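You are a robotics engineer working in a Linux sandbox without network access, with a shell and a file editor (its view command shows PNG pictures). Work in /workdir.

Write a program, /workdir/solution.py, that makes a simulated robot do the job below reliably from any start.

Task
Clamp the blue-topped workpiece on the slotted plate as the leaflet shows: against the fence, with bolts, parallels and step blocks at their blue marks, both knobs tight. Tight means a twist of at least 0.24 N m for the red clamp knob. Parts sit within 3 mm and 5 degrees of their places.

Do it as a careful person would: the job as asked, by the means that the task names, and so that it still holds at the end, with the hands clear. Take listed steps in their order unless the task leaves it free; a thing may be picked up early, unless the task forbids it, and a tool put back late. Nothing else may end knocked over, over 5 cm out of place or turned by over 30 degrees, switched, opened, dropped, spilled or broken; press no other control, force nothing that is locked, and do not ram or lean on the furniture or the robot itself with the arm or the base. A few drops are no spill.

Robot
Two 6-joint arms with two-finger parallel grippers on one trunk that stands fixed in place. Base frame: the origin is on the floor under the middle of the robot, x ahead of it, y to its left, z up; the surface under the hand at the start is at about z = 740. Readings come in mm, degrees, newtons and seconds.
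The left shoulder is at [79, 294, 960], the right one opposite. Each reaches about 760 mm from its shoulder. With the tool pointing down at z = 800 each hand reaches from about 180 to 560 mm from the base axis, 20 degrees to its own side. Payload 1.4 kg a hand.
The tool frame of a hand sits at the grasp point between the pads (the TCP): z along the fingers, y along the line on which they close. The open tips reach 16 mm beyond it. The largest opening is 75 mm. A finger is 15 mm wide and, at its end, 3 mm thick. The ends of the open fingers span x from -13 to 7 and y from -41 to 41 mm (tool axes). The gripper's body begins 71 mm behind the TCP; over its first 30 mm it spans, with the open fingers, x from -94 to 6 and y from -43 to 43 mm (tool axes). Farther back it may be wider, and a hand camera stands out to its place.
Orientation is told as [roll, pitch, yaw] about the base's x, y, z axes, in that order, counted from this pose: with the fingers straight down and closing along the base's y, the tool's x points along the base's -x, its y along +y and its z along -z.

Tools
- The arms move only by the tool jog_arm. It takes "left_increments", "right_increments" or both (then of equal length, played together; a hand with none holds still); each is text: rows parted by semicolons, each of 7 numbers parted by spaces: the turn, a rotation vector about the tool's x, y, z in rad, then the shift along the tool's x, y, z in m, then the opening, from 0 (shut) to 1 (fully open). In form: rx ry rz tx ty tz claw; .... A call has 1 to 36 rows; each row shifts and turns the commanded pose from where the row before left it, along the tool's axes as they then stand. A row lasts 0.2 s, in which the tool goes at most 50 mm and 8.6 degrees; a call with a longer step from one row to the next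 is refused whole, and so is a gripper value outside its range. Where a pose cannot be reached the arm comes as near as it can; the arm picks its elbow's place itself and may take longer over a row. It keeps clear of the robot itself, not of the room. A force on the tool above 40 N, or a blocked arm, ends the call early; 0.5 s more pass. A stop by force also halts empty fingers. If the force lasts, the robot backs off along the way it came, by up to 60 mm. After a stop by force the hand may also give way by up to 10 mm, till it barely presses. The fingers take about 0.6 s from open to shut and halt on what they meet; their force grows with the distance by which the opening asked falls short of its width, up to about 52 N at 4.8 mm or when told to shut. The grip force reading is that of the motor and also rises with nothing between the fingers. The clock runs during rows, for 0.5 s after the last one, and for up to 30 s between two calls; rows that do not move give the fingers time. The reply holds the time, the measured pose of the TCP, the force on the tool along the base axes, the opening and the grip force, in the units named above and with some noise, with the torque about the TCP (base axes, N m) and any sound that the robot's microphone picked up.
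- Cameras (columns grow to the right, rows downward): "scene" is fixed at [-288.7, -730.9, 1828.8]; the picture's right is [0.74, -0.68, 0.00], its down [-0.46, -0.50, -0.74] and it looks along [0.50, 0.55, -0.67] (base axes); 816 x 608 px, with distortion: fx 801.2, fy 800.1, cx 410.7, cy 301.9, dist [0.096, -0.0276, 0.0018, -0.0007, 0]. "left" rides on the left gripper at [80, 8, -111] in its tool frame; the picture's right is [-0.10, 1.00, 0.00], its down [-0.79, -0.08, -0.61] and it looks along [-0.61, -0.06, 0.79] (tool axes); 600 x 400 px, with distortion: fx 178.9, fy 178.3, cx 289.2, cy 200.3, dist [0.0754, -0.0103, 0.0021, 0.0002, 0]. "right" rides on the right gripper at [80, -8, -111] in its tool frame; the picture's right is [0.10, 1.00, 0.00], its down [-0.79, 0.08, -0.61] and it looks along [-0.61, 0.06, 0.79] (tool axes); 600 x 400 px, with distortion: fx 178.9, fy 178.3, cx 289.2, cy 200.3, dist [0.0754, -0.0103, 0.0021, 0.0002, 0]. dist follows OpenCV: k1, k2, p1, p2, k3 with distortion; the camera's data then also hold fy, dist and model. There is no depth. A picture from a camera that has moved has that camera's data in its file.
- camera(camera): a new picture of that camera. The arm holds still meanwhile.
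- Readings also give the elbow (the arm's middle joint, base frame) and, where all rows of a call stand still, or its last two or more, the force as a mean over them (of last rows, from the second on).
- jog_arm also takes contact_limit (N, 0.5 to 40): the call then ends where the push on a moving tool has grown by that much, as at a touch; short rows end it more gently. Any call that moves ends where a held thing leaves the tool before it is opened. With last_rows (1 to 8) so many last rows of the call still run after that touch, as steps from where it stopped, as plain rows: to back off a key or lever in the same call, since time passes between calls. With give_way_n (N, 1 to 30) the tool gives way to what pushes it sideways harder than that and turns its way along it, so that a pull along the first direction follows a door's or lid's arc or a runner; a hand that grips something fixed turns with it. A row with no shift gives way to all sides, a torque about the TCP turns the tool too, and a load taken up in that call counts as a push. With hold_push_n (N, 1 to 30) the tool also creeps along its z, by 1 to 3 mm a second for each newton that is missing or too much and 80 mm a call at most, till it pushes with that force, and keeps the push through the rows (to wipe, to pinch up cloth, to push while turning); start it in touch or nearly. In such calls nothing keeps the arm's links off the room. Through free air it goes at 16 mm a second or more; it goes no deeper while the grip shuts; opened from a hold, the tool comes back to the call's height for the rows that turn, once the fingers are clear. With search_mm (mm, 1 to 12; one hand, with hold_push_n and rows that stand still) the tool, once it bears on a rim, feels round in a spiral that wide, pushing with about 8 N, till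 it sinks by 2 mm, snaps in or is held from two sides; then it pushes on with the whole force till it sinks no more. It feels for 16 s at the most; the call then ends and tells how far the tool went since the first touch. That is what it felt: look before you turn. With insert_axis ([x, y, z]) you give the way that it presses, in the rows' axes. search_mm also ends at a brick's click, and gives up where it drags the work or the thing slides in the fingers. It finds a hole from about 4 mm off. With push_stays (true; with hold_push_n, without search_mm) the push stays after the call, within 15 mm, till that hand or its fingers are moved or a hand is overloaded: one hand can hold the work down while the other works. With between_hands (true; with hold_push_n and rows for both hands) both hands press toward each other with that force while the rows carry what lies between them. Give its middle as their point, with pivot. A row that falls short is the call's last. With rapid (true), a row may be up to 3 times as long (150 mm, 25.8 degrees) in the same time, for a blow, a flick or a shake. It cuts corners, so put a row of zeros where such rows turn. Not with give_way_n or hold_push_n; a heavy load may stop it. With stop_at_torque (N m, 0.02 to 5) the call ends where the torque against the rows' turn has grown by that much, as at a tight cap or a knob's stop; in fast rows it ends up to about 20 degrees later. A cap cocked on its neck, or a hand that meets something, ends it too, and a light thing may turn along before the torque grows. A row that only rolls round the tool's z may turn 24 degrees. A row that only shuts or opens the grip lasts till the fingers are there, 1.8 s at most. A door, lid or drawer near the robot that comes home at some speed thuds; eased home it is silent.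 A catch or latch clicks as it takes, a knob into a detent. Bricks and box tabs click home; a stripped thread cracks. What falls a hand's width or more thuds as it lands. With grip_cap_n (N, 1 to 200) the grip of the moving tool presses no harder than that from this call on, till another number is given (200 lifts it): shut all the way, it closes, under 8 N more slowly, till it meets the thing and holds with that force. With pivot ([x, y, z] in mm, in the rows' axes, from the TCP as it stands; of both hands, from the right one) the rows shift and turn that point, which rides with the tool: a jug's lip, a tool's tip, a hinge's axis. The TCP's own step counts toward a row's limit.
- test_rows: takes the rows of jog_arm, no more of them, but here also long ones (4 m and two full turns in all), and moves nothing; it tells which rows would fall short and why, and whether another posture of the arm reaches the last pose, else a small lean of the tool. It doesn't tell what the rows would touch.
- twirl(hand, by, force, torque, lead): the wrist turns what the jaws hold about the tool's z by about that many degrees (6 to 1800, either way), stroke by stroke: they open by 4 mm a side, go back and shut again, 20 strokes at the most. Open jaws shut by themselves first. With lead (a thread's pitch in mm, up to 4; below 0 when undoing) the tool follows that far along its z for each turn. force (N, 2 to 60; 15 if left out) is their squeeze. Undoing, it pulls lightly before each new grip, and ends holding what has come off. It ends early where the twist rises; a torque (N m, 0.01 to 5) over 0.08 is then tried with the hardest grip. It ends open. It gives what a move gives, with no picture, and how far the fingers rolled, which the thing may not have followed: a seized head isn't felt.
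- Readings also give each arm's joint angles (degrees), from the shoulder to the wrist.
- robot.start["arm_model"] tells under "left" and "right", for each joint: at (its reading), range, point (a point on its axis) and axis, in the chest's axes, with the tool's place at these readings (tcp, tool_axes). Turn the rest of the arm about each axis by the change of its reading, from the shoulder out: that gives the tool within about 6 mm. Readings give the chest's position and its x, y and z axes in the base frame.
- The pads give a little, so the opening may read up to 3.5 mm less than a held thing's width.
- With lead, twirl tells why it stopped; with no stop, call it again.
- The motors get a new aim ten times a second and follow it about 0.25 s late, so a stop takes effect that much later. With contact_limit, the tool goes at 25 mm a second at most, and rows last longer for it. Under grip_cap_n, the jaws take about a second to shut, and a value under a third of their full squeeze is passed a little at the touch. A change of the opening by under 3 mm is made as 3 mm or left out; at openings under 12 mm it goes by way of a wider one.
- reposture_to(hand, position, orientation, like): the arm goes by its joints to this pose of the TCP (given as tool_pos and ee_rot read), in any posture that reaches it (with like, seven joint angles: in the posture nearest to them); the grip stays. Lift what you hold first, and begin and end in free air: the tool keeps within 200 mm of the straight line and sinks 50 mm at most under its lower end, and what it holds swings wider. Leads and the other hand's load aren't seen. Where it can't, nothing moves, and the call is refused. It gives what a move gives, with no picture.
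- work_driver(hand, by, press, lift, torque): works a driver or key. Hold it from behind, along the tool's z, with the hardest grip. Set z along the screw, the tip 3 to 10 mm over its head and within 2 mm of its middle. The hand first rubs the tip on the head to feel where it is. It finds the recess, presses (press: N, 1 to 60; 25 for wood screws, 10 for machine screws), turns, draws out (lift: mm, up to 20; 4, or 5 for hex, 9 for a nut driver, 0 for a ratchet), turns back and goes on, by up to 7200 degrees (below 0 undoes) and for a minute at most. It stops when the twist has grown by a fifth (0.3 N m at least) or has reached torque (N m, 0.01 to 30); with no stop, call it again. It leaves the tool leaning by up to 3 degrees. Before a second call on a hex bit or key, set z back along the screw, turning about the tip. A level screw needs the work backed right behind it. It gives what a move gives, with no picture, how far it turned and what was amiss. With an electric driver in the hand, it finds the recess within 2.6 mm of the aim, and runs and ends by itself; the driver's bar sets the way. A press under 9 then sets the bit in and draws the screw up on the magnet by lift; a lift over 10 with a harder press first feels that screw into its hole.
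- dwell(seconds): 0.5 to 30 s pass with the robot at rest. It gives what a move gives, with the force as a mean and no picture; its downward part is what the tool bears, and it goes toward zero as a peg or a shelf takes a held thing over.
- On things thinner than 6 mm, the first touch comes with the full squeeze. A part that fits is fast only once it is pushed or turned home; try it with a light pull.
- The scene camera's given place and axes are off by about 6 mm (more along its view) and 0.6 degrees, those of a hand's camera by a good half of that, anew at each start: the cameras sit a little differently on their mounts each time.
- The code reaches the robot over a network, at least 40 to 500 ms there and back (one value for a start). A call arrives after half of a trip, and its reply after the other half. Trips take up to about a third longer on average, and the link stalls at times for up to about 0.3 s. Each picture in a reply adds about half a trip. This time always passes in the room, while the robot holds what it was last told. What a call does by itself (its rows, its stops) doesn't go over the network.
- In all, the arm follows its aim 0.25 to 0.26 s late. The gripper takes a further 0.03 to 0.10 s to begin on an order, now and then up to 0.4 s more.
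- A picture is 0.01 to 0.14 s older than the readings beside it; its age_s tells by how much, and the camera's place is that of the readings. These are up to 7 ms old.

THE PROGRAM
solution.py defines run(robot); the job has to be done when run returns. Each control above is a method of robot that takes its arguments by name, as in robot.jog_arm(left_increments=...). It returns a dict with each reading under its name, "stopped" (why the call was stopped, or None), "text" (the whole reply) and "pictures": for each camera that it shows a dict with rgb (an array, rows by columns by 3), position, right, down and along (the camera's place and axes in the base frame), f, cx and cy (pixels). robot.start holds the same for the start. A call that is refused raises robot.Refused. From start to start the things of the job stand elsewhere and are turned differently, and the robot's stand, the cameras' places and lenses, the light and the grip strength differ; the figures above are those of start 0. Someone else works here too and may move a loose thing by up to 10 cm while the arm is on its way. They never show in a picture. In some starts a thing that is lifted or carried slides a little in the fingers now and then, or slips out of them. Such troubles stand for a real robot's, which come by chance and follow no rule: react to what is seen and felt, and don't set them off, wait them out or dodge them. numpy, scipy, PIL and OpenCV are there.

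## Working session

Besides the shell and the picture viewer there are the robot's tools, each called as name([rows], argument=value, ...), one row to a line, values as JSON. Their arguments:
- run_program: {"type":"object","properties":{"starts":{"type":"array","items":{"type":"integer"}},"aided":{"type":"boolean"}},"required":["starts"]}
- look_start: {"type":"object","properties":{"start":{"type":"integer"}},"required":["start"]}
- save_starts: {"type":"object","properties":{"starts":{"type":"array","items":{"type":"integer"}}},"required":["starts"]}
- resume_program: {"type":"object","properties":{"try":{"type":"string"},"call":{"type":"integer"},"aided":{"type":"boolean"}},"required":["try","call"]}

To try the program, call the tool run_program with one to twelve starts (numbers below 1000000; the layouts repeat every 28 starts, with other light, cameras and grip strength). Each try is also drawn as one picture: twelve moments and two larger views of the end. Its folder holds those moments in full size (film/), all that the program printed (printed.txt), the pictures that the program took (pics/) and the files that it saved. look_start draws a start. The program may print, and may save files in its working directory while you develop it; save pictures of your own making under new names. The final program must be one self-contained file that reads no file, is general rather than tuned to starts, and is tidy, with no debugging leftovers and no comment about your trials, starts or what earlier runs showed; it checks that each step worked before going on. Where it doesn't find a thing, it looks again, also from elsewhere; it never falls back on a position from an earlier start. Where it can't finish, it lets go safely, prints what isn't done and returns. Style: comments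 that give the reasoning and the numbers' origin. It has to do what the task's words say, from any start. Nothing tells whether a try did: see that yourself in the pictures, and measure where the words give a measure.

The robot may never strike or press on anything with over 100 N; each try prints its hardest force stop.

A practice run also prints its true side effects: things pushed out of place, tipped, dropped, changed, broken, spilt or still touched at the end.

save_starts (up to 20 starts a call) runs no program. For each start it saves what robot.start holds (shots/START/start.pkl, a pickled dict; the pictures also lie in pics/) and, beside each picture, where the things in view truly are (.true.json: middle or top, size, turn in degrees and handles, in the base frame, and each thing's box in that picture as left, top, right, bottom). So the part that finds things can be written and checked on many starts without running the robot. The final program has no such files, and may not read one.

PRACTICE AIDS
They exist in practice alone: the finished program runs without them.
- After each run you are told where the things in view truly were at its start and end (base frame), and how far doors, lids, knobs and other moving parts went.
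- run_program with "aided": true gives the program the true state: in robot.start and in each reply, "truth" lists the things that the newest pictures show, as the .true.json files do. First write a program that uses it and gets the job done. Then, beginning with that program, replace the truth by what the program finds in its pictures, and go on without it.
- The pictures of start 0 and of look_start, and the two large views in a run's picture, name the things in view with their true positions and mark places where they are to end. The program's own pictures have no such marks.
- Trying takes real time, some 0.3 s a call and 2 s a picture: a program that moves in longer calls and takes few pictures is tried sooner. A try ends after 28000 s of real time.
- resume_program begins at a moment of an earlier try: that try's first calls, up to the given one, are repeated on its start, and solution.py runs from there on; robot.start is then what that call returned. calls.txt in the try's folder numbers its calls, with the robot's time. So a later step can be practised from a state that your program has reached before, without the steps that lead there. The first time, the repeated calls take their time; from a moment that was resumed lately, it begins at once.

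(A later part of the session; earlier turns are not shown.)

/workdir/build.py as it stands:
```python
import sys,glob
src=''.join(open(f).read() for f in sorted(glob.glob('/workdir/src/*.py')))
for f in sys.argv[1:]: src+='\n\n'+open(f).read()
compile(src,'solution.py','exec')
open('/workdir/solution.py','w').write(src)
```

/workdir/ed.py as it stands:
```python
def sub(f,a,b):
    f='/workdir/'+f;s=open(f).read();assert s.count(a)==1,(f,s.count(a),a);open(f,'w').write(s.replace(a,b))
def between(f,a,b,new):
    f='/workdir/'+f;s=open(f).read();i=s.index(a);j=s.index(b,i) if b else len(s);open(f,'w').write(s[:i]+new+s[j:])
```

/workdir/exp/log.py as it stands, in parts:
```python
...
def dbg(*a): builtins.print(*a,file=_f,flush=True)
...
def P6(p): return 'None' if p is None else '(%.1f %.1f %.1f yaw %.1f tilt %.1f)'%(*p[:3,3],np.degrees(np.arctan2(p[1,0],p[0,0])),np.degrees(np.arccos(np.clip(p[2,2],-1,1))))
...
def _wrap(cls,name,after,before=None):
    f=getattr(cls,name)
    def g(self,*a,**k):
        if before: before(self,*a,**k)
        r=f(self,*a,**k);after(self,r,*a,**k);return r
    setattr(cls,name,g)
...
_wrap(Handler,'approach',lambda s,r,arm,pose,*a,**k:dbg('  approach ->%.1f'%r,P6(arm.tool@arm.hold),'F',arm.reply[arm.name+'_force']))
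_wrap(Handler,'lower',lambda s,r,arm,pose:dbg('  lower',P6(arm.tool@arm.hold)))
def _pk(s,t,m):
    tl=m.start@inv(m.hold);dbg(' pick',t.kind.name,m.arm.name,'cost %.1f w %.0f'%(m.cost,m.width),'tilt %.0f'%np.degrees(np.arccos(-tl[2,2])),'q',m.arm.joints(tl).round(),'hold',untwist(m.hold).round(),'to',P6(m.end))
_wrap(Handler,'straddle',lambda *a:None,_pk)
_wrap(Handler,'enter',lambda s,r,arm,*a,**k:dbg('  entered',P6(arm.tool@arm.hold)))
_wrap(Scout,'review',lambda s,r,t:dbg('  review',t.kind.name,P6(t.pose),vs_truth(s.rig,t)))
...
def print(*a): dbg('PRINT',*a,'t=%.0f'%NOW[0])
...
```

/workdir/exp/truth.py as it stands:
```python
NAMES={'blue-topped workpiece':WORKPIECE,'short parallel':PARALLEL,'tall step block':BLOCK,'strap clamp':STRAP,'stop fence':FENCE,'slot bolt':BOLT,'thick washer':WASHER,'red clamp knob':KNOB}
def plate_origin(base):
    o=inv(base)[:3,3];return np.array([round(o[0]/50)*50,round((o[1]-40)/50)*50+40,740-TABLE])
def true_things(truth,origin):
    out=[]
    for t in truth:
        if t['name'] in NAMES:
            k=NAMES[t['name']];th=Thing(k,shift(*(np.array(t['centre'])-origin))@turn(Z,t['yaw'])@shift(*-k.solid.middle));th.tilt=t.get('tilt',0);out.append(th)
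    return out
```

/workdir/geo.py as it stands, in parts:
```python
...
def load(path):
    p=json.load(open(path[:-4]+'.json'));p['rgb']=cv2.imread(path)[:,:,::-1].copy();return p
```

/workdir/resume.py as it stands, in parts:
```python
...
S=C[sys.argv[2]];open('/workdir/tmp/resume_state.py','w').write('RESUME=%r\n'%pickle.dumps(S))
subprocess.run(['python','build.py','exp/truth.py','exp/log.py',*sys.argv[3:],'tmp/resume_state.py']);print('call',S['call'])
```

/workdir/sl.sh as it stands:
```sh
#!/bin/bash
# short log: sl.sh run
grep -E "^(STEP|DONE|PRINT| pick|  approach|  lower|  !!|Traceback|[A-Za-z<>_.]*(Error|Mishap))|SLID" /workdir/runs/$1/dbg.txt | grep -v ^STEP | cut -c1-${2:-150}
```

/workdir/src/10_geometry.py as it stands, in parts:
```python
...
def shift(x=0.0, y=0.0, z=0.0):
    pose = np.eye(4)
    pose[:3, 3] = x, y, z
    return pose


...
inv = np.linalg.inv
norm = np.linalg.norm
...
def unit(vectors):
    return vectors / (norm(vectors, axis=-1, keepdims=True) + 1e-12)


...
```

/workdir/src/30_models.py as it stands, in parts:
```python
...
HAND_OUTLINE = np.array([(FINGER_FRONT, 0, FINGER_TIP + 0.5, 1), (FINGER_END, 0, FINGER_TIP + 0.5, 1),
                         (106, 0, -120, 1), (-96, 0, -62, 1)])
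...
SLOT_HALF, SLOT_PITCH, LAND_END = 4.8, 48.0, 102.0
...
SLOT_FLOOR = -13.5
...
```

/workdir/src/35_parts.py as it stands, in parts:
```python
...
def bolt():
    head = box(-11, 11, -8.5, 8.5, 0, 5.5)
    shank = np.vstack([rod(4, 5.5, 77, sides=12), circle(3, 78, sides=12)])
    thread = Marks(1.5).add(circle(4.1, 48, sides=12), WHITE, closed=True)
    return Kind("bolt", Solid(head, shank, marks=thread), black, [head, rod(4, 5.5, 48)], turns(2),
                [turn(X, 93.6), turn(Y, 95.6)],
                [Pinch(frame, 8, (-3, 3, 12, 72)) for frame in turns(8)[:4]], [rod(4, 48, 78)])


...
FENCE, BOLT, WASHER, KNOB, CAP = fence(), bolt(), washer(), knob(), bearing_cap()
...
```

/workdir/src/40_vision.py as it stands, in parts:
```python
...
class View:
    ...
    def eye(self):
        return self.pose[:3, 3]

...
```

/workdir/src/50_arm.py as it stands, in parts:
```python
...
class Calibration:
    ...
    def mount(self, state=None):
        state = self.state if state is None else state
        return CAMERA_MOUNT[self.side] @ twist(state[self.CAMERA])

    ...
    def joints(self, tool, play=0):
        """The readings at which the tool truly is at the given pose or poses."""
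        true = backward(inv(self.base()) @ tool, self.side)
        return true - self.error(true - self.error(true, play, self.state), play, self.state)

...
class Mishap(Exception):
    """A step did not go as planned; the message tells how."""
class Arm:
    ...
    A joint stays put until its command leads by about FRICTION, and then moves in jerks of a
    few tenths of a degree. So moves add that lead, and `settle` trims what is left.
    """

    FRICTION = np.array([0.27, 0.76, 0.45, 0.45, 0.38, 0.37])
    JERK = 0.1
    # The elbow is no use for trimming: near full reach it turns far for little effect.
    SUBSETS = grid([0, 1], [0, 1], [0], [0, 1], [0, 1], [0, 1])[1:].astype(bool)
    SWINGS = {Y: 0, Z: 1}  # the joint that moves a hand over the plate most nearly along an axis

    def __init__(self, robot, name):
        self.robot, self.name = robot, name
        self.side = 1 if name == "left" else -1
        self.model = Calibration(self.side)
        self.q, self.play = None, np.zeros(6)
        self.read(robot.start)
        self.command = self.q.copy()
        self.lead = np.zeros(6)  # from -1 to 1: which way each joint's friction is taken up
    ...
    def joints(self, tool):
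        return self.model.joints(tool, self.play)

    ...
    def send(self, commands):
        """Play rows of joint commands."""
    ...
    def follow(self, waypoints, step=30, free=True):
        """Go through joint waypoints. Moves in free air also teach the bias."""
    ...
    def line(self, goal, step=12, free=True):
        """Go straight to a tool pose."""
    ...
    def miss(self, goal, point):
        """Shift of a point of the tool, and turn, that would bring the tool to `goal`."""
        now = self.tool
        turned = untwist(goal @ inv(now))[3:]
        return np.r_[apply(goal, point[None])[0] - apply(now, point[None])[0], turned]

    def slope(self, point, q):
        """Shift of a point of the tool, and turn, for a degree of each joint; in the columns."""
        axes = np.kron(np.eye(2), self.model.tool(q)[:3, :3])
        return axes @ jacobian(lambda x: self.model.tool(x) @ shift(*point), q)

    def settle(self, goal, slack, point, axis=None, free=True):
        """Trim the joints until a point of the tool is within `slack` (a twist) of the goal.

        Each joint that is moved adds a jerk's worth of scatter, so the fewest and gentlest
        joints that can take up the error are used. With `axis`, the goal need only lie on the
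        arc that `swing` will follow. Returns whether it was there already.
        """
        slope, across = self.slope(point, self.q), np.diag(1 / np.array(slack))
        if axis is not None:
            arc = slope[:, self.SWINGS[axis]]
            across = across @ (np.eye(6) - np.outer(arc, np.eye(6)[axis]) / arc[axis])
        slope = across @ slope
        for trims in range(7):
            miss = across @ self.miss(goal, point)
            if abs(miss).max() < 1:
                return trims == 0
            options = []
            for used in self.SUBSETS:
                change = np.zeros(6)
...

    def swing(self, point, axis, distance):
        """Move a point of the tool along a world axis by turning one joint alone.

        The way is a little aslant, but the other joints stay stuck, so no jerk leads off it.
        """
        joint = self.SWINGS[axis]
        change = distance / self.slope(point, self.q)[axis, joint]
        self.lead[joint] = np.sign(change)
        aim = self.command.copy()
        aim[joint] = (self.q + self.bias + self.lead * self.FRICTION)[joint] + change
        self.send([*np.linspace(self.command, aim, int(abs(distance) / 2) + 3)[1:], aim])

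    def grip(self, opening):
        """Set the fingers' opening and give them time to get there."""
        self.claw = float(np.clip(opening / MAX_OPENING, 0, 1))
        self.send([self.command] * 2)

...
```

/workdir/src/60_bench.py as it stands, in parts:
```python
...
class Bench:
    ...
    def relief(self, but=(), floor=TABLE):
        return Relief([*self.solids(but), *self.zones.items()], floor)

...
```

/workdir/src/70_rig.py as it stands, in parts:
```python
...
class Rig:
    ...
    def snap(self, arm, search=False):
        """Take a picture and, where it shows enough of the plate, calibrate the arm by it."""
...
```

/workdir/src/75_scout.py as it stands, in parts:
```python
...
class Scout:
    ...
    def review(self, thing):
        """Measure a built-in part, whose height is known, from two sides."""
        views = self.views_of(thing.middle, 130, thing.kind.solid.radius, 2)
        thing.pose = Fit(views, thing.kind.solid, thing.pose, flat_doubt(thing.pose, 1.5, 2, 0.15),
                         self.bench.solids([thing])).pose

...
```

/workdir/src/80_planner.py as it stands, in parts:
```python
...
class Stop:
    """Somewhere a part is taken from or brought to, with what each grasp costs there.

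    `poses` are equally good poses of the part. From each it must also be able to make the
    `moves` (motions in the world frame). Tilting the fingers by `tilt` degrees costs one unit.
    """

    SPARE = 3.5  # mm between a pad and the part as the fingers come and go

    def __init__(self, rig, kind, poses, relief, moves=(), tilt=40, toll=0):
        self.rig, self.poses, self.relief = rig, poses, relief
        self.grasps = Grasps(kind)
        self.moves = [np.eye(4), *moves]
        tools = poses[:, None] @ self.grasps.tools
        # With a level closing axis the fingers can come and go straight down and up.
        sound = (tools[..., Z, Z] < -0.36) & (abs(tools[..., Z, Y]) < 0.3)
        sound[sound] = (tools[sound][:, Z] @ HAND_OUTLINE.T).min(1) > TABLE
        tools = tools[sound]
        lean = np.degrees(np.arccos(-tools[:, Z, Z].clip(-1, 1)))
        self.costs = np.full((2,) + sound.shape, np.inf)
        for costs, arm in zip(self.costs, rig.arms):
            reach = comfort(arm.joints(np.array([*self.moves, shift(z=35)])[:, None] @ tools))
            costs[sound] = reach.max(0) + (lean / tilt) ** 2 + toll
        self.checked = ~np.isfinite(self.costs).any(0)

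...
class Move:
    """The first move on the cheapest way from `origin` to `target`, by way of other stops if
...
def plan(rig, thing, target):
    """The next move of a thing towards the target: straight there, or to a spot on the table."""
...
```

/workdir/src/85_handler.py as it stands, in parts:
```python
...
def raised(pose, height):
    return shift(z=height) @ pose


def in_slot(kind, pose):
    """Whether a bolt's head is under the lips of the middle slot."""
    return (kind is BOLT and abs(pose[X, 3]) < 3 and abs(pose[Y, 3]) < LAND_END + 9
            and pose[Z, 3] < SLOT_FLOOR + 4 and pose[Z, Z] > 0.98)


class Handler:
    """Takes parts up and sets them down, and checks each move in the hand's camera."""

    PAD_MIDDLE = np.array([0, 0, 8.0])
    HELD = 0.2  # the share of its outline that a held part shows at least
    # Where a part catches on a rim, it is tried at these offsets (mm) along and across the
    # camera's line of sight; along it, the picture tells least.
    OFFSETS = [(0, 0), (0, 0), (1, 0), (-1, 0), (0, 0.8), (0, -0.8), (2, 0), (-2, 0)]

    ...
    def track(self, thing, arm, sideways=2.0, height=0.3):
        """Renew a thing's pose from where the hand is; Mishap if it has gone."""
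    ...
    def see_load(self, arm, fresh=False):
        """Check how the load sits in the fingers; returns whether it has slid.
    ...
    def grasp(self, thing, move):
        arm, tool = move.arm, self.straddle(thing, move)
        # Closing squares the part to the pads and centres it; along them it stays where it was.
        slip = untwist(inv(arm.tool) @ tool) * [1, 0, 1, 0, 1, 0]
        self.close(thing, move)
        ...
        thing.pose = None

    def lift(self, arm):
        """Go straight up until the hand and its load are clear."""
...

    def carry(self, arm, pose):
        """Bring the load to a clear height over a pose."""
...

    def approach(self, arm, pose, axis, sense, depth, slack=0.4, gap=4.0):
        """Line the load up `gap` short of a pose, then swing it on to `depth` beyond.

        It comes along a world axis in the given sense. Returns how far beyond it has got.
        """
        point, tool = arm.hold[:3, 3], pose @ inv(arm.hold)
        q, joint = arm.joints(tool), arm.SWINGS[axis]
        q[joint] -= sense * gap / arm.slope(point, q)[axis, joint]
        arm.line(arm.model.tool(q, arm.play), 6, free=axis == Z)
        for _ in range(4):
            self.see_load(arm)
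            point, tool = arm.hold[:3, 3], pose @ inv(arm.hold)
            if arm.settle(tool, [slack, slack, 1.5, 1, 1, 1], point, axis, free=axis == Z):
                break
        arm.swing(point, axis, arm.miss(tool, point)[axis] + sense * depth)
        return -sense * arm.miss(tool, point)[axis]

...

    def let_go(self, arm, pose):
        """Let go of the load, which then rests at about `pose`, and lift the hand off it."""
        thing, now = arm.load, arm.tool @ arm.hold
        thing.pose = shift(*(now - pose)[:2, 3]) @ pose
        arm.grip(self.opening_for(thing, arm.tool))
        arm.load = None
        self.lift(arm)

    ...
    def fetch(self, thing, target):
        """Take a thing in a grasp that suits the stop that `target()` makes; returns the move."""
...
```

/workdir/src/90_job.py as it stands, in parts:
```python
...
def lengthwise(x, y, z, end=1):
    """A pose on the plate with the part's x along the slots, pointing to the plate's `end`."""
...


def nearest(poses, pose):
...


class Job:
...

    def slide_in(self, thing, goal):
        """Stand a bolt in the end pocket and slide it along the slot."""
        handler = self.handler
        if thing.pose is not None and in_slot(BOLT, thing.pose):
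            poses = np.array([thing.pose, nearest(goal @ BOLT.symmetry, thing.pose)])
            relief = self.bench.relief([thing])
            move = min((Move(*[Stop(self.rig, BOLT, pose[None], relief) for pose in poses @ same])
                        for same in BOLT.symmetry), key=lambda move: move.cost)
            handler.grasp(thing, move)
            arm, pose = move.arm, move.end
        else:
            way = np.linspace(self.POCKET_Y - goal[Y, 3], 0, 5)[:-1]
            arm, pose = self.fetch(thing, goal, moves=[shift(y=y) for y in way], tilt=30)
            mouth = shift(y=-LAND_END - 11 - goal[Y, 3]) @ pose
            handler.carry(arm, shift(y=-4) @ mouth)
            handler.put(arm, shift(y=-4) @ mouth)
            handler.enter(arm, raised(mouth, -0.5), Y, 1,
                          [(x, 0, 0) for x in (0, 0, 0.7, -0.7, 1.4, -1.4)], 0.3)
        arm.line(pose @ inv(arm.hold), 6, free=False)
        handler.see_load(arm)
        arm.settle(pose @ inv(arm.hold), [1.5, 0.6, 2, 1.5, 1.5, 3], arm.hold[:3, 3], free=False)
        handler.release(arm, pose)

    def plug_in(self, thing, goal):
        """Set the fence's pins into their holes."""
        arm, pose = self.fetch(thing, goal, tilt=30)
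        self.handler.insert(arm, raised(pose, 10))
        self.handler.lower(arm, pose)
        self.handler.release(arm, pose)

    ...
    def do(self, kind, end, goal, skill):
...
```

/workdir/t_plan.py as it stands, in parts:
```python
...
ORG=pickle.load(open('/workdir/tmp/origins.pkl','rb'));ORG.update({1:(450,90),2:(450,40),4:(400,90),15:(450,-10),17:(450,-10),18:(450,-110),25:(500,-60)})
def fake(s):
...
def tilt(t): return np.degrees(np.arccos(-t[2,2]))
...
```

View /workdir/tmp/t.png

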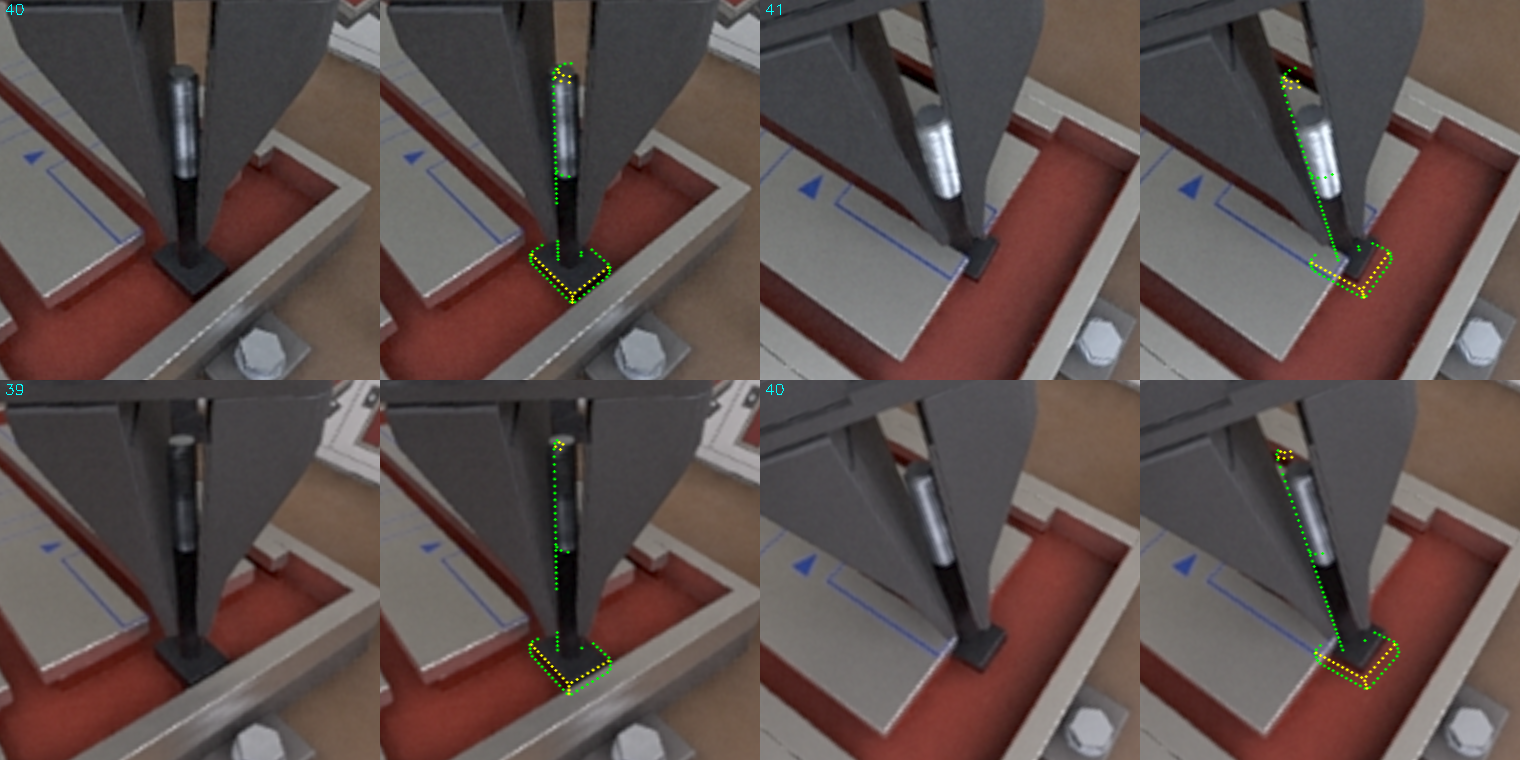

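```bash
cd /workdir && export OMP_NUM_THREADS=1
python - <<'E'
from ed import *
f='src/50_arm.py'
sub(f,"    SWINGS = {Y: 0, Z: 1}  # the joint that moves a hand over the plate most nearly along an axis\n","    SHOULDER_LIFT = 1  # the joint that moves a hand most nearly up and down\n")
sub(f,"def settle(self, goal, slack, point, axis=None, free=True):","def settle(self, goal, slack, point, above=False, free=True):")
sub(f,"With `axis`, the goal need only lie on the\n        arc that `swing` will follow.","With `above`, the goal need only lie on the\n        arc that `sink` will follow.")
sub(f,'''        if axis is not None:
            arc = slope[:, self.SWINGS[axis]]
            across = across @ (np.eye(6) - np.outer(arc, np.eye(6)[axis]) / arc[axis])''','''        if above:
            arc = slope[:, self.SHOULDER_LIFT]
            across = across @ (np.eye(6) - np.outer(arc, np.eye(6)[Z]) / arc[Z])''')
between(f,"    def swing(self","    def grip(self",'''    def sink(self, point, distance):
        """Lower a point of the tool by turning one joint alone.

        The way is a little aslant, but the other joints stay stuck, so no jerk leads off it.
        """
        joint = self.SHOULDER_LIFT
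        change = -distance / self.slope(point, self.q)[Z, joint]
        self.lead[joint] = np.sign(change)
        aim = self.command.copy()
        aim[joint] = (self.q + self.bias + self.lead * self.FRICTION)[joint] + change
        self.send([*np.linspace(self.command, aim, int(abs(distance) / 2) + 3)[1:], aim])

''')
f='src/80_planner.py'
sub(f,'''`moves` (motions in the world frame). Tilting the fingers by `tilt` degrees costs one unit.''','''`moves` (motions in the world frame). Tilting the fingers by `tilt` degrees costs one unit.
    With `closing`, they have to close along that world axis.''')
sub(f,"moves=(), tilt=40, toll=0):","moves=(), tilt=40, toll=0, closing=None):")
sub(f,'''        sound[sound] = (tools[sound]''','''        if closing is not None:
            sound &= abs(tools[..., closing, Y]) > 0.9
        sound[sound] = (tools[sound]''')
sub('src/35_parts.py',"(-3, 3, 12, 72)) for frame","(-3, 3, 15, 72)) for frame")
f='src/85_handler.py'
between(f,"def in_slot","class Handler",'''def in_slot(kind, pose):
    """Whether a bolt's head is under the lips of the middle slot."""
    x, y, z = pose[:3, 3]
    return kind is BOLT and abs(x) < 8 and abs(y) < LAND_END + 10 and z < SLOT_FLOOR + 6


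''')
between(f,"    def approach(self","    def let_go(self",'''    def approach(self, arm, pose, depth, slack=0.4, gap=4.0):
        """Line the load up `gap` above a pose, then let it sink to `depth` below it.

        Returns the height above the pose at which it stopped.
        """
        point, tool = arm.hold[:3, 3], pose @ inv(arm.hold)
        q = arm.joints(tool)
        q[arm.SHOULDER_LIFT] += gap / arm.slope(point, q)[Z, arm.SHOULDER_LIFT]
        arm.line(arm.model.tool(q, arm.play), 6)
        for _ in range(4):
            self.see_load(arm)
            point, tool = arm.hold[:3, 3], pose @ inv(arm.hold)
            if arm.settle(tool, [slack, slack, 1.5, 1, 1, 1], point, above=True):
                break
        arm.sink(point, depth - arm.miss(tool, point)[Z])
        return -arm.miss(tool, point)[Z]

    def push(self, arm, pose):
        """Press the load straight towards a pose; returns by how much it stays short.

        The arm is so soft that 10 mm make only 2 N sideways and 5 N downward.
        """
        tool = pose @ inv(arm.hold)
        arm.line(tool, 3, free=False)
        return arm.miss(tool, arm.hold[:3, 3])[:3]

    def insert(self, arm, mouth):
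        """Lower the load into its hole or onto its bolt, which it meets at the pose `mouth`."""
        self.carry(arm, mouth)
        sight = unit(arm.tool @ arm.model.mount()[:, 2] * [1, 1, 0, 0])[:3]
        for offset in np.array(self.OFFSETS) @ [sight, np.cross([0, 0, 1], sight)]:
            self.approach(arm, shift(*offset) @ mouth, 3)
            # Sinking on aslant would jam it; now that it is guided, a straight push will do.
            if self.push(arm, raised(shift(*offset) @ mouth, -9))[Z] > -5.5:
                return
        raise Mishap(f"a {arm.load.kind.name} would not go in")

    def lower(self, arm, pose):
        """Press the load lightly down to a pose, and check that it has got there."""
        if self.push(arm, raised(pose, -3))[Z] < -5:
            raise Mishap(f"a {arm.load.kind.name} does not go all the way down")

    def put(self, arm, pose, slack=0.6):
        """Stand the load, which is above it, on a flat support."""
        if self.approach(arm, pose, 2, slack) > 2:
            raise Mishap(f"a {arm.load.kind.name} met something before it was down")

''')
f='src/90_job.py'
between(f,"    def slide_in(self","    def plug_in(self",'''    def enter_slot(self, thing, goal):
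        """Stand a bolt in the end pocket and work its head under the slot's lips."""
        handler, way = self.handler, -LAND_END - 11 - goal[Y, 3]
        arm, pose = self.fetch(thing, goal, tilt=30, closing=Y,
                               moves=[shift(y=y) for y in np.linspace(way - 5, 0, 5)[:-1]])
        mouth = shift(y=way) @ pose
        handler.carry(arm, shift(y=-5) @ mouth)
        handler.push(arm, shift(0, -5, 6) @ mouth)
        for aside in (0, 0, 0.7, -0.7, 1.4, -1.4):  # the head has 0.6 mm of play to each side
            handler.put(arm, shift(aside, -1.8) @ mouth, 0.3)
            if handler.push(arm, shift(aside, 12, -2) @ mouth)[Y] < 9:
                return arm, pose
            handler.push(arm, shift(y=-6) @ mouth)
        raise Mishap("a bolt would not enter the slot")

    def slide_in(self, thing, goal):
        """Bring a bolt to its mark. Gripped, it would tilt the soft wrist and wedge in the slot,
        so it is pushed along low down, loose between the pads."""
        handler = self.handler
        if thing.pose is not None and in_slot(BOLT, thing.pose):
            self.scout.review(thing)
            stop = Stop(self.rig, BOLT, thing.pose @ BOLT.symmetry, self.bench.relief([thing]),
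                        [shift(y=goal[Y, 3] - thing.pose[Y, 3])], closing=Y)
            move = Move(stop, stop)
            handler.grasp(thing, move)
            arm, pose = move.arm, nearest(goal @ BOLT.symmetry, move.start)
        else:
            arm, pose = self.enter_slot(thing, goal)
        tool = pose @ inv(arm.hold)
        tool = raised(tool, 3 - (tool[Z] @ HAND_OUTLINE[:2].T).min())
        way = (arm.tool - tool)[Y, 3]
        arm.grip(13)
        arm.load = None
        for y in np.linspace(way, 0, int(abs(way) / 25) + 2):
            arm.line(shift(y=y) @ tool, 5, free=False)
            thing.pose = shift(y=y - (lag := arm.miss(shift(y=y) @ tool, handler.PAD_MIDDLE)[Y])) @ pose
            if abs(lag) > 7:
                raise Mishap("a bolt sticks in the slot")
        self.rig.snap(arm)
        arm.settle(tool, [1.5, 0.4, 1.5, 1, 1.5, 2], handler.PAD_MIDDLE)
        for opening in (6, 20):  # closing centres it
            arm.grip(opening)
        handler.lift(arm)
        thing.pose = pose
        handler.track(thing, arm, 1.5, 0.15)

''')
f='exp/log.py'
sub(f,"_wrap(Handler,'enter',lambda s,r,arm,*a,**k:dbg('  entered',P6(arm.tool@arm.hold)))","_wrap(Handler,'push',lambda s,r,arm,*a,**k:dbg('  push short',r.round(1),P6(arm.tool@arm.hold)))")
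sub(f,"_wrap(Handler,'lower',lambda s,r,arm,pose:dbg('  lower',P6(arm.tool@arm.hold)))\n","")
E
sed -i 's/|  lower|/|  push|  review|/' sl.sh; cat t_plan.py
```

```text
from dev import *
import types
exec(open('/workdir/exp/truth.py').read())
ORG=pickle.load(open('/workdir/tmp/origins.pkl','rb'));ORG.update({1:(450,90),2:(450,40),4:(400,90),15:(450,-10),17:(450,-10),18:(450,-110),25:(500,-60)})
def fake(s):
    d=pickle.load(open(f'shots/{s}/start.pkl','rb'));rig=Rig(types.SimpleNamespace(start=d))
    th={}
    for c in('scene','left','right'):
        for t in json.load(open(f'shots/{s}/pics/000_{c}.true.json'))['things']: th[t['name'],tuple(t['centre'])]=t
    o=np.array([*ORG[s],740-TABLE]);b=rig.bench
    for a in rig.arms: a.model.state[:3]=Calibration.ROUGH_PLATE[:3,3]-o
    b.things=[t for t in true_things(th.values(),o) if t.middle[1]<400]
    for t in b.things:
        if t.tilt>170: t.pose=shift(*t.middle)@turn(X,180)@shift(*-t.kind.solid.middle)
        elif t.tilt: t.pose=shift(*t.middle)@t.pose@inv(shift(*t.pose[:3,3]))@inv(t.pose)@shift(*t.pose[:3,3])@np.eye(4) if 0 else shift(*t.middle)@(shift(*-t.pose[:3,3])@t.pose)@turn(X,t.tilt)@shift(*-t.kind.solid.middle)
    B=[t for t in b.things if t.kind is BOLT]
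    b.fixtures[BOARD]=shift(*(B[0].pose[:3,3]+B[1].pose[:3,3])/2)@(shift(*-B[0].pose[:3,3])@B[0].pose)@turn(Z,90)@shift(-110,0,-8)
    b.fixtures[LEAFLET]=shift(213,0,TABLE);b.zones={BEAM:rig.arms[0].model.base()}
    return rig
def tilt(t): return np.degrees(np.arccos(-t[2,2]))
def head(t): return np.degrees(np.arctan2(-t[0,1],t[1,1]))
if __name__=='__main__':
    G=[(BOLT,shift(0,43,SLOT_FLOOR)@turn(Z,90)),(BOLT,shift(0,-43,SLOT_FLOOR)@turn(Z,90)),(FENCE,shift(32,0,-10)@turn(Z,90))]
    G+=[(PARALLEL,shift(-11.5,20*s,0)@turn(Z,90)) for s in(-1,1)]+[(WORKPIECE,shift(0,0,16)@turn(Z,90))]
    for k,y,z in((BLOCK,78.3,0),(STRAP,54.3,36),(WASHER,43,46),(KNOB,43,64)): G+=[(k,shift(0,y*s,z)@turn(Z,90*s)) for s in(-1,1)]
    for s in map(int,sys.argv[1:]):
        rig=fake(s);out=[];t0=time.time()
        for k,g in G:
            T=[t for t in rig.bench.things if t.kind is k and t.goal is None]
            if not T: continue
            t=T[0];t.goal=g;txt=k.name[:4]
            for n in range(4):
                moves=[shift(y=d) for d in np.linspace(-118-g[1,3],0,4)[:-1]] if k is BOLT else [g@turn(Z,-45)@inv(g),g@turn(Z,-90)@inv(g)] if k is KNOB else []
                target=Stop(rig,k,g@k.symmetry,rig.bench.relief([t]),moves,15 if k is KNOB else 40)
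                try: m=plan(rig,t,target)
                except Mishap as e: txt+=' FAIL';break
                txt+=' %s%.1f[w%.0f %.0f>%.0f]'%(m.arm.name[0],m.cost,m.width,tilt(m.start@inv(m.hold)),tilt(m.end@inv(m.hold)))
                t.pose=m.end
                if m.target is target: break
            t.pose=g;out.append(txt)
        print(s,'%.0fs'%(time.time()-t0),' | '.join(out),flush=True)
```

```bash
cd /workdir && export OMP_NUM_THREADS=1 && cat > t_bolt.py <<'E'
from t_plan import *
for s in range(28):
    try: rig=fake(s)
    except Exception as e: print(s,'skip');continue
    out=[]
    for end in (1,-1):
        g=lengthwise(0,43*end,SLOT_FLOOR);T=[t for t in rig.bench.things if t.kind is BOLT and t.goal is None]
        if not T: continue
        t=min(T,key=lambda t:norm(t.middle-g[:3,3]));t.goal=g;txt=''
        for n in range(4):
            target=Stop(rig,BOLT,g@BOLT.symmetry,rig.bench.relief([t]),[shift(y=d) for d in np.linspace(-118-g[1,3],0,5)[:-1]],30,closing=Y)
            try: m=plan(rig,t,target)
            except Mishap as e: txt+=' FAIL';break
            txt+=' %s%.1f[%.0f>%.0f z%.0f]'%(m.arm.name[0],m.cost,tilt(m.start@inv(m.hold)),tilt(m.end@inv(m.hold)),(m.end@inv(m.hold)@[0,0,16,1])[2])
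            t.pose=m.end
            if m.target is target: break
        t.pose=g;out.append(txt)
    print(s,ORG[s],*out,sep=' |')
E
python t_bolt.py
```

```text
0 |(400, 40) | r1.6[15>15 z2] | r1.4[7>7 z3]
1 |(450, 90) | r3.6[38>38 z7] | r2.1[22>22 z8]
2 |(450, 40) | r2.2[22>22 z8] | r1.8[15>15 z2]
3 |(400, -10) | r1.4[7>7 z3] | r1.3[8>8 z3]
4 |(400, 90) | r2.7[30>30 z5] | r1.5[7>7 z3]
5 |(500, -10) | r2.3[22>22 z8] | r2.0[22>22 z8]
6 |(500, -60) | r2.1[22>22 z8] | r2.1[22>22 z8]
7 |(400, -10) | r1.4[7>7 z3] | r1.3[8>8 z3]
8 |(450, 90) | r3.6[38>38 z7] | r1.8[15>15 z2]
9 |(500, 40) | r3.2[30>30 z5] | r2.6[30>30 z5]
10 |(450, 90) | r3.6[38>38 z7] | r1.8[15>15 z2]
11 |(400, 40) | r1.6[15>15 z2] | r1.4[8>8 z3]
12 |(500, -60) | r2.1[22>22 z8] | r2.0[22>22 z8]
13 |(400, -60) | r1.4[7>7 z3] | r1.3[7>7 z3]
14 |(400, -10) | r1.5[7>7 z3] | r1.3[8>8 z3]
15 |(450, -10) | r1.8[15>15 z2] | r1.7[15>15 z2]
16 |(500, -10) | r2.3[22>22 z8] | r2.0[22>22 z8]
17 |(450, -10) | r1.8[15>15 z2] | r1.6[15>15 z2]
18 |(450, -110) | r1.8[15>15 z2] | r2.0[22>22 z8]
19 |(450, -10) | r1.8[15>15 z2] | r1.8[15>15 z2]
20 |(350, -110) | r1.2[8>8 z3] | r1.2[8>8 z3]
21 |(500, -60) | r2.0[22>22 z8] | r2.0[22>22 z8]
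22 |(400, -60) | r1.3[8>8 z3] | r1.3[8>8 z3]
23 |(450, -110) | r1.8[15>15 z4] | r1.8[15>15 z2]
24 |(400, -10) | r1.4[8>8 z3] | r1.3[8>8 z3]
25 |(500, -60) | r3.6[38>38 z7] | r4.4[38>38 z16]
26 |(350, -10) | r1.3[8>8 z3] | r1.2[8>8 z3]
27 |(400, -110) | r1.3[8>8 z3] | r1.3[8>8 z3]
```

```bash
cd /workdir && python build.py exp/truth.py exp/log.py
```

```text
(no output)
```

run_program(starts=[0,7], aided=true)

```text
start 0: the program ran to its end; ended at 1338 s after 730 calls; force stops 0; side effects: none; picture: runs/022_start0/film.png
truly, at the start (base frame, mm): stop fence middle [513.0, -128.0, 759.0], turned -157.0 degrees; blue-topped workpiece middle [262.0, 321.0, 750.0], turned 96.0 degrees; slot bolt middle [532.0, -226.0, 787.0], turned -93.0 degrees; short parallel middle [271.0, 242.0, 748.0], turned 72.0 degrees; tall step block middle [543.0, 124.0, 762.0], turned 83.0 degrees; strap clamp middle [409.0, 266.0, 745.0], turned -82.0 degrees; thick washer middle [382.0, -218.0, 759.0], turned -93.0 degrees; slot bolt middle [529.0, -294.0, 787.0], turned -93.0 degrees; short parallel middle [352.0, 281.0, 748.0], turned -173.0 degrees; tall step block middle [645.0, 345.0, 762.0], turned -131.0 degrees; strap clamp middle [538.0, 216.0, 745.0], turned -94.0 degrees; thick washer middle [379.0, -286.0, 759.0], turned -93.0 degrees; red clamp knob middle [253.0, -9.0, 750.0], turned -31.0 degrees; red clamp knob middle [317.0, -272.0, 758.0], turned 178.0 degrees; short gib strip middle [273.0, -486.0, 751.0], turned 0.0 degrees; long gib strip middle [323.0, -498.0, 751.0], turned 0.0 degrees
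truly, at the end (base frame, mm): stop fence middle [432.0, 40.0, 779.0], turned -90.0 degrees; blue-topped workpiece middle [400.0, 39.0, 796.0], turned 90.0 degrees; slot bolt middle [400.0, 83.0, 795.0], turned -91.0 degrees; short parallel middle [389.0, 21.0, 778.0], turned -90.0 degrees; tall step block middle [400.0, -38.0, 792.0], turned -90.0 degrees; strap clamp middle [400.0, 94.0, 811.0], turned 90.0 degrees; thick washer middle [401.0, -4.0, 818.0], turned 121.0 degrees; slot bolt middle [401.0, -3.0, 795.0], turned -90.0 degrees; short parallel middle [388.0, 59.0, 778.0], turned -90.0 degrees; tall step block middle [400.0, 118.0, 792.0], turned 90.0 degrees; strap clamp middle [401.0, -14.0, 811.0], turned -90.0 degrees; thick washer middle [399.0, 83.0, 818.0], turned -46.0 degrees; red clamp knob middle [253.0, -9.0, 750.0], turned -31.0 degrees; red clamp knob middle [317.0, -272.0, 758.0], turned 178.0 degrees; milling setup leaflet middle [685.0, 70.0, 873.0], turned -92.0 degrees; red sealing washer middle [230.0, 715.0, 758.0], turned 0.0 degrees

start 7: the program ran to its end; ended at 205 s after 126 calls; force stops 0; side effects: none; picture: runs/022_start7/film.png
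truly, at the start (base frame, mm): stop fence middle [455.0, -243.0, 767.0], turned 92.0 degrees; blue-topped workpiece middle [246.0, 243.0, 750.0], turned 174.0 degrees; slot bolt middle [510.0, -238.0, 787.0], turned -90.0 degrees; short parallel middle [317.0, 170.0, 748.0], turned -45.0 degrees; tall step block middle [584.0, 229.0, 762.0], turned -43.0 degrees; strap clamp middle [341.0, 316.0, 745.0], turned 37.0 degrees; thick washer middle [360.0, -238.0, 759.0], turned -90.0 degrees; slot bolt middle [510.0, -306.0, 787.0], turned -90.0 degrees; short parallel middle [350.0, 257.0, 748.0], turned -91.0 degrees; tall step block middle [579.0, 296.0, 762.0], turned 6.0 degrees; strap clamp middle [500.0, 218.0, 745.0], turned 113.0 degrees; thick washer middle [360.0, -306.0, 759.0], turned -90.0 degrees; red clamp knob middle [254.0, -113.0, 750.0], turned 171.0 degrees; red clamp knob middle [268.0, -348.0, 750.0], turned 118.0 degrees; clamping kit board middle [400.0, -272.0, 752.0], turned -90.0 degrees; bearing cap middle [330.0, -405.0, 746.0], turned 0.0 degrees
truly, at the end (base frame, mm): stop fence middle [455.0, -243.0, 767.0], turned 92.0 degrees; blue-topped workpiece middle [246.0, 243.0, 750.0], turned 174.0 degrees; slot bolt middle [400.0, -89.0, 795.0], turned -90.0 degrees; short parallel middle [317.0, 170.0, 748.0], turned -45.0 degrees; tall step block middle [584.0, 229.0, 762.0], turned -43.0 degrees; strap clamp middle [341.0, 316.0, 745.0], turned 37.0 degrees; thick washer middle [360.0, -238.0, 759.0], turned -90.0 degrees; slot bolt middle [510.0, -306.0, 787.0], turned -90.0 degrees; short parallel middle [350.0, 257.0, 748.0], turned -91.0 degrees; tall step block middle [579.0, 296.0, 762.0], turned 6.0 degrees; strap clamp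 middle [500.0, 218.0, 745.0], turned 113.0 degrees; thick washer middle [360.0, -306.0, 759.0], turned -90.0 degrees; red clamp knob middle [254.0, -113.0, 750.0], turned 171.0 degrees; red clamp knob middle [268.0, -348.0, 750.0], turned 118.0 degrees; clamping kit board middle [400.0, -272.0, 752.0], turned -90.0 degrees; milling setup leaflet middle [685.0, -38.0, 873.0], turned -91.0 degrees
   raise Mishap(f"a {kind.name} could not be placed")
<run_path>.Mishap: a bolt could not be placed
```

```bash
cd /workdir && ./sl.sh 022_start7 130 | head -20; sed -n '/push short/,$p' runs/022_start7/dbg.txt | grep -v -E "^    snap|sight|load s=" | cut -c1-190 | sed -n 1,50p
```

```text
 pick bolt right cost 1.4 w 8 tilt 7 q [ 7. 54. 71. 49. 89.  8.] hold [   4.    0.   32. -123. -123.    8.] to (0.0 43.0 -13.5 yaw
   see_load SLID (106.1 -227.9 25.9 yaw 89.8 tilt 2.9) err [ 0.6 -0.8  1.8] yaw -0 T1
  push short [ 3.  -0.   1.1] (-3.0 -118.0 -8.6 yaw 89.9 tilt 0.4)
  approach ->1.1 (-1.2 -115.4 -12.4 yaw 90.1 tilt 1.1) F [-0.6, -1.8, 1.3]
  push short [ 0.9  3.6 -2.8] (-0.9 -104.6 -12.7 yaw 89.7 tilt 0.4)
PRINT bolt: a bolt sticks in the slot t=138
  review bolt (0.0 -93.4 -13.6 yaw 90.6 tilt 0.2) err [-0.1  0.5  0.4] yaw -0
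 pick bolt right cost 1.3 w 8 tilt 8 q [28. 40. 94. 39. 92. 28.] hold [   7.   -0.   32.  123. -123.   -8.] to (0.0 -93.4 -13.6 ya
PRINT bolt: a bolt sticks in the slot t=172
  review bolt (0.7 -71.6 -13.5 yaw -90.0 tilt 0.1) err [1.7 7.4 0.5] yaw 0
 pick bolt right cost 1.3 w 8 tilt 7 q [30. 42. 90. 41. 92. 31.] hold [   7.   -0.   32.  123. -123.   -8.] to (0.7 -71.6 -13.5 ya
  !! send right [ 0.43 -5.03 -2.14  4.88 -0.53 -0.39] [30.52 36.14 86.23 50.51 91.99 31.22] [] [1.1, 1.5, 19.4] t=187
PRINT bolt: the right arm fell short of its aim t=188
  review bolt (-0.2 -71.2 -13.5 yaw -90.0 tilt 0.1) err [-0.1  7.9  0.5] yaw -0
 pick bolt right cost 1.3 w 8 tilt 7 q [30. 42. 90. 42. 92. 31.] hold [   7.   -0.   32.  123. -123.   -8.] to (-0.2 -71.2 -13.5 y
  !! send right [ 0.07 -4.34 -2.88  4.96 -0.49 -0.73] [30.37 36.37 85.77 50.3  91.91 31.3 ] [] [0.5, 0.8, 17.3] t=202
PRINT bolt: the right arm fell short of its aim t=203
Traceback (most recent call last):
<run_path>.Mishap: a bolt could not be placed
  push short [ 3.  -0.   1.1] (-3.0 -118.0 -8.6 yaw 89.9 tilt 0.4)
   see_load  (-1.7 -113.0 -11.3 yaw 90.2 tilt 0.4) err [ 0.1 -1.8  0.7] yaw 0 T3
     settle 5 [-1.04 -0.61 -1.97  0.85  0.7  -0.46] ()
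   see_load  (1.3 -114.2 -11.4 yaw 90.5 tilt 1.1) err [-0.2 -1.7  1.6] yaw -0 T3
     settle 1 [-1.02 -0.44 -1.9   0.86  0.71 -0.45] ()
   see_load  (1.3 -114.3 -11.5 yaw 90.5 tilt 1.1) err [-0.3 -1.7  1.5] yaw -0 T3
     settle 0 [-1.26 -0.55 -2.02  0.83  0.8  -0.52] ()
  approach ->1.1 (-1.2 -115.4 -12.4 yaw 90.1 tilt 1.1) F [-0.6, -1.8, 1.3]
  push short [ 0.9  3.6 -2.8] (-0.9 -104.6 -12.7 yaw 89.7 tilt 0.4)
     grip 13.0 -> 13.4
PRINT bolt: a bolt sticks in the slot t=138
  review bolt (0.0 -93.4 -13.6 yaw 90.6 tilt 0.2) err [-0.1  0.5  0.4] yaw -0
 pick bolt right cost 1.3 w 8 tilt 8 q [28. 40. 94. 39. 92. 28.] hold [   7.   -0.   32.  123. -123.   -8.] to (0.0 -93.4 -13.6 yaw -89.4 tilt 0.2)
     grip 24.0 -> 24.3
   track bolt (-0.0 -93.5 -13.7 yaw 91.1 tilt 0.2) moved [-0.1  0.  -0.1 -0.  -0.   0.5] err [-0.2  0.5  0.3] yaw 0
   track bolt (0.0 -93.4 -13.7 yaw 91.3 tilt 0.2) moved [ 0.1 -0.  -0.  -0.   0.   0.2] err [-0.1  0.5  0.3] yaw 0
     settle 3 [-0.38 -0.91 -1.2  -0.35  0.47 -0.24] ()
     settle 1 [ 0.2  -1.13 -0.13 -0.06 -0.02 -0.25] ()
     grip 0.0 -> 6.4
     grip 13.0 -> 13.4
PRINT bolt: a bolt sticks in the slot t=172
  review bolt (0.7 -71.6 -13.5 yaw -90.0 tilt 0.1) err [1.7 7.4 0.5] yaw 0
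 pick bolt right cost 1.3 w 8 tilt 7 q [30. 42. 90. 41. 92. 31.] hold [   7.   -0.   32.  123. -123.   -8.] to (0.7 -71.6 -13.5 yaw -90.0 tilt 0.1)
     grip 24.0 -> 24.3
  !! send right [ 0.43 -5.03 -2.14  4.88 -0.53 -0.39] [30.52 36.14 86.23 50.51 91.99 31.22] [] [1.1, 1.5, 19.4] t=187
PRINT bolt: the right arm fell short of its aim t=188
  review bolt (-0.2 -71.2 -13.5 yaw -90.0 tilt 0.1) err [-0.1  7.9  0.5] yaw -0
 pick bolt right cost 1.3 w 8 tilt 7 q [30. 42. 90. 42. 92. 31.] hold [   7.   -0.   32.  123. -123.   -8.] to (-0.2 -71.2 -13.5 yaw -90.0 tilt 0.1)
     grip 24.0 -> 24.3
  !! send right [ 0.07 -4.34 -2.88  4.96 -0.49 -0.73] [30.37 36.37 85.77 50.3  91.91 31.3 ] [] [0.5, 0.8, 17.3] t=202
PRINT bolt: the right arm fell short of its aim t=203
Traceback (most recent call last):
  File "solution.py", line 2388, in run
    try: job.run()
         ~~~~~~~^^
  File "solution.py", line 2264, in run
    self.do(*step)
    ~~~~~~~^^^^^^^
  File "solution.py", line 2383, in _dow
    save_state(self,'%s%d'%(kind.name,end));_do(self,kind,end,*a);save_state(self,'last')
                                            ~~~^^^^^^^^^^^^^^^^^^
  File "solution.py", line 2340, in g
    r=f(self,*a,**k);after(self,r,*a,**k);return r
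  File "solution.py", line 2258, in do
    raise Mishap(f"a {kind.name} could not be placed")
<run_path>.Mishap: a bolt could not be placed
```

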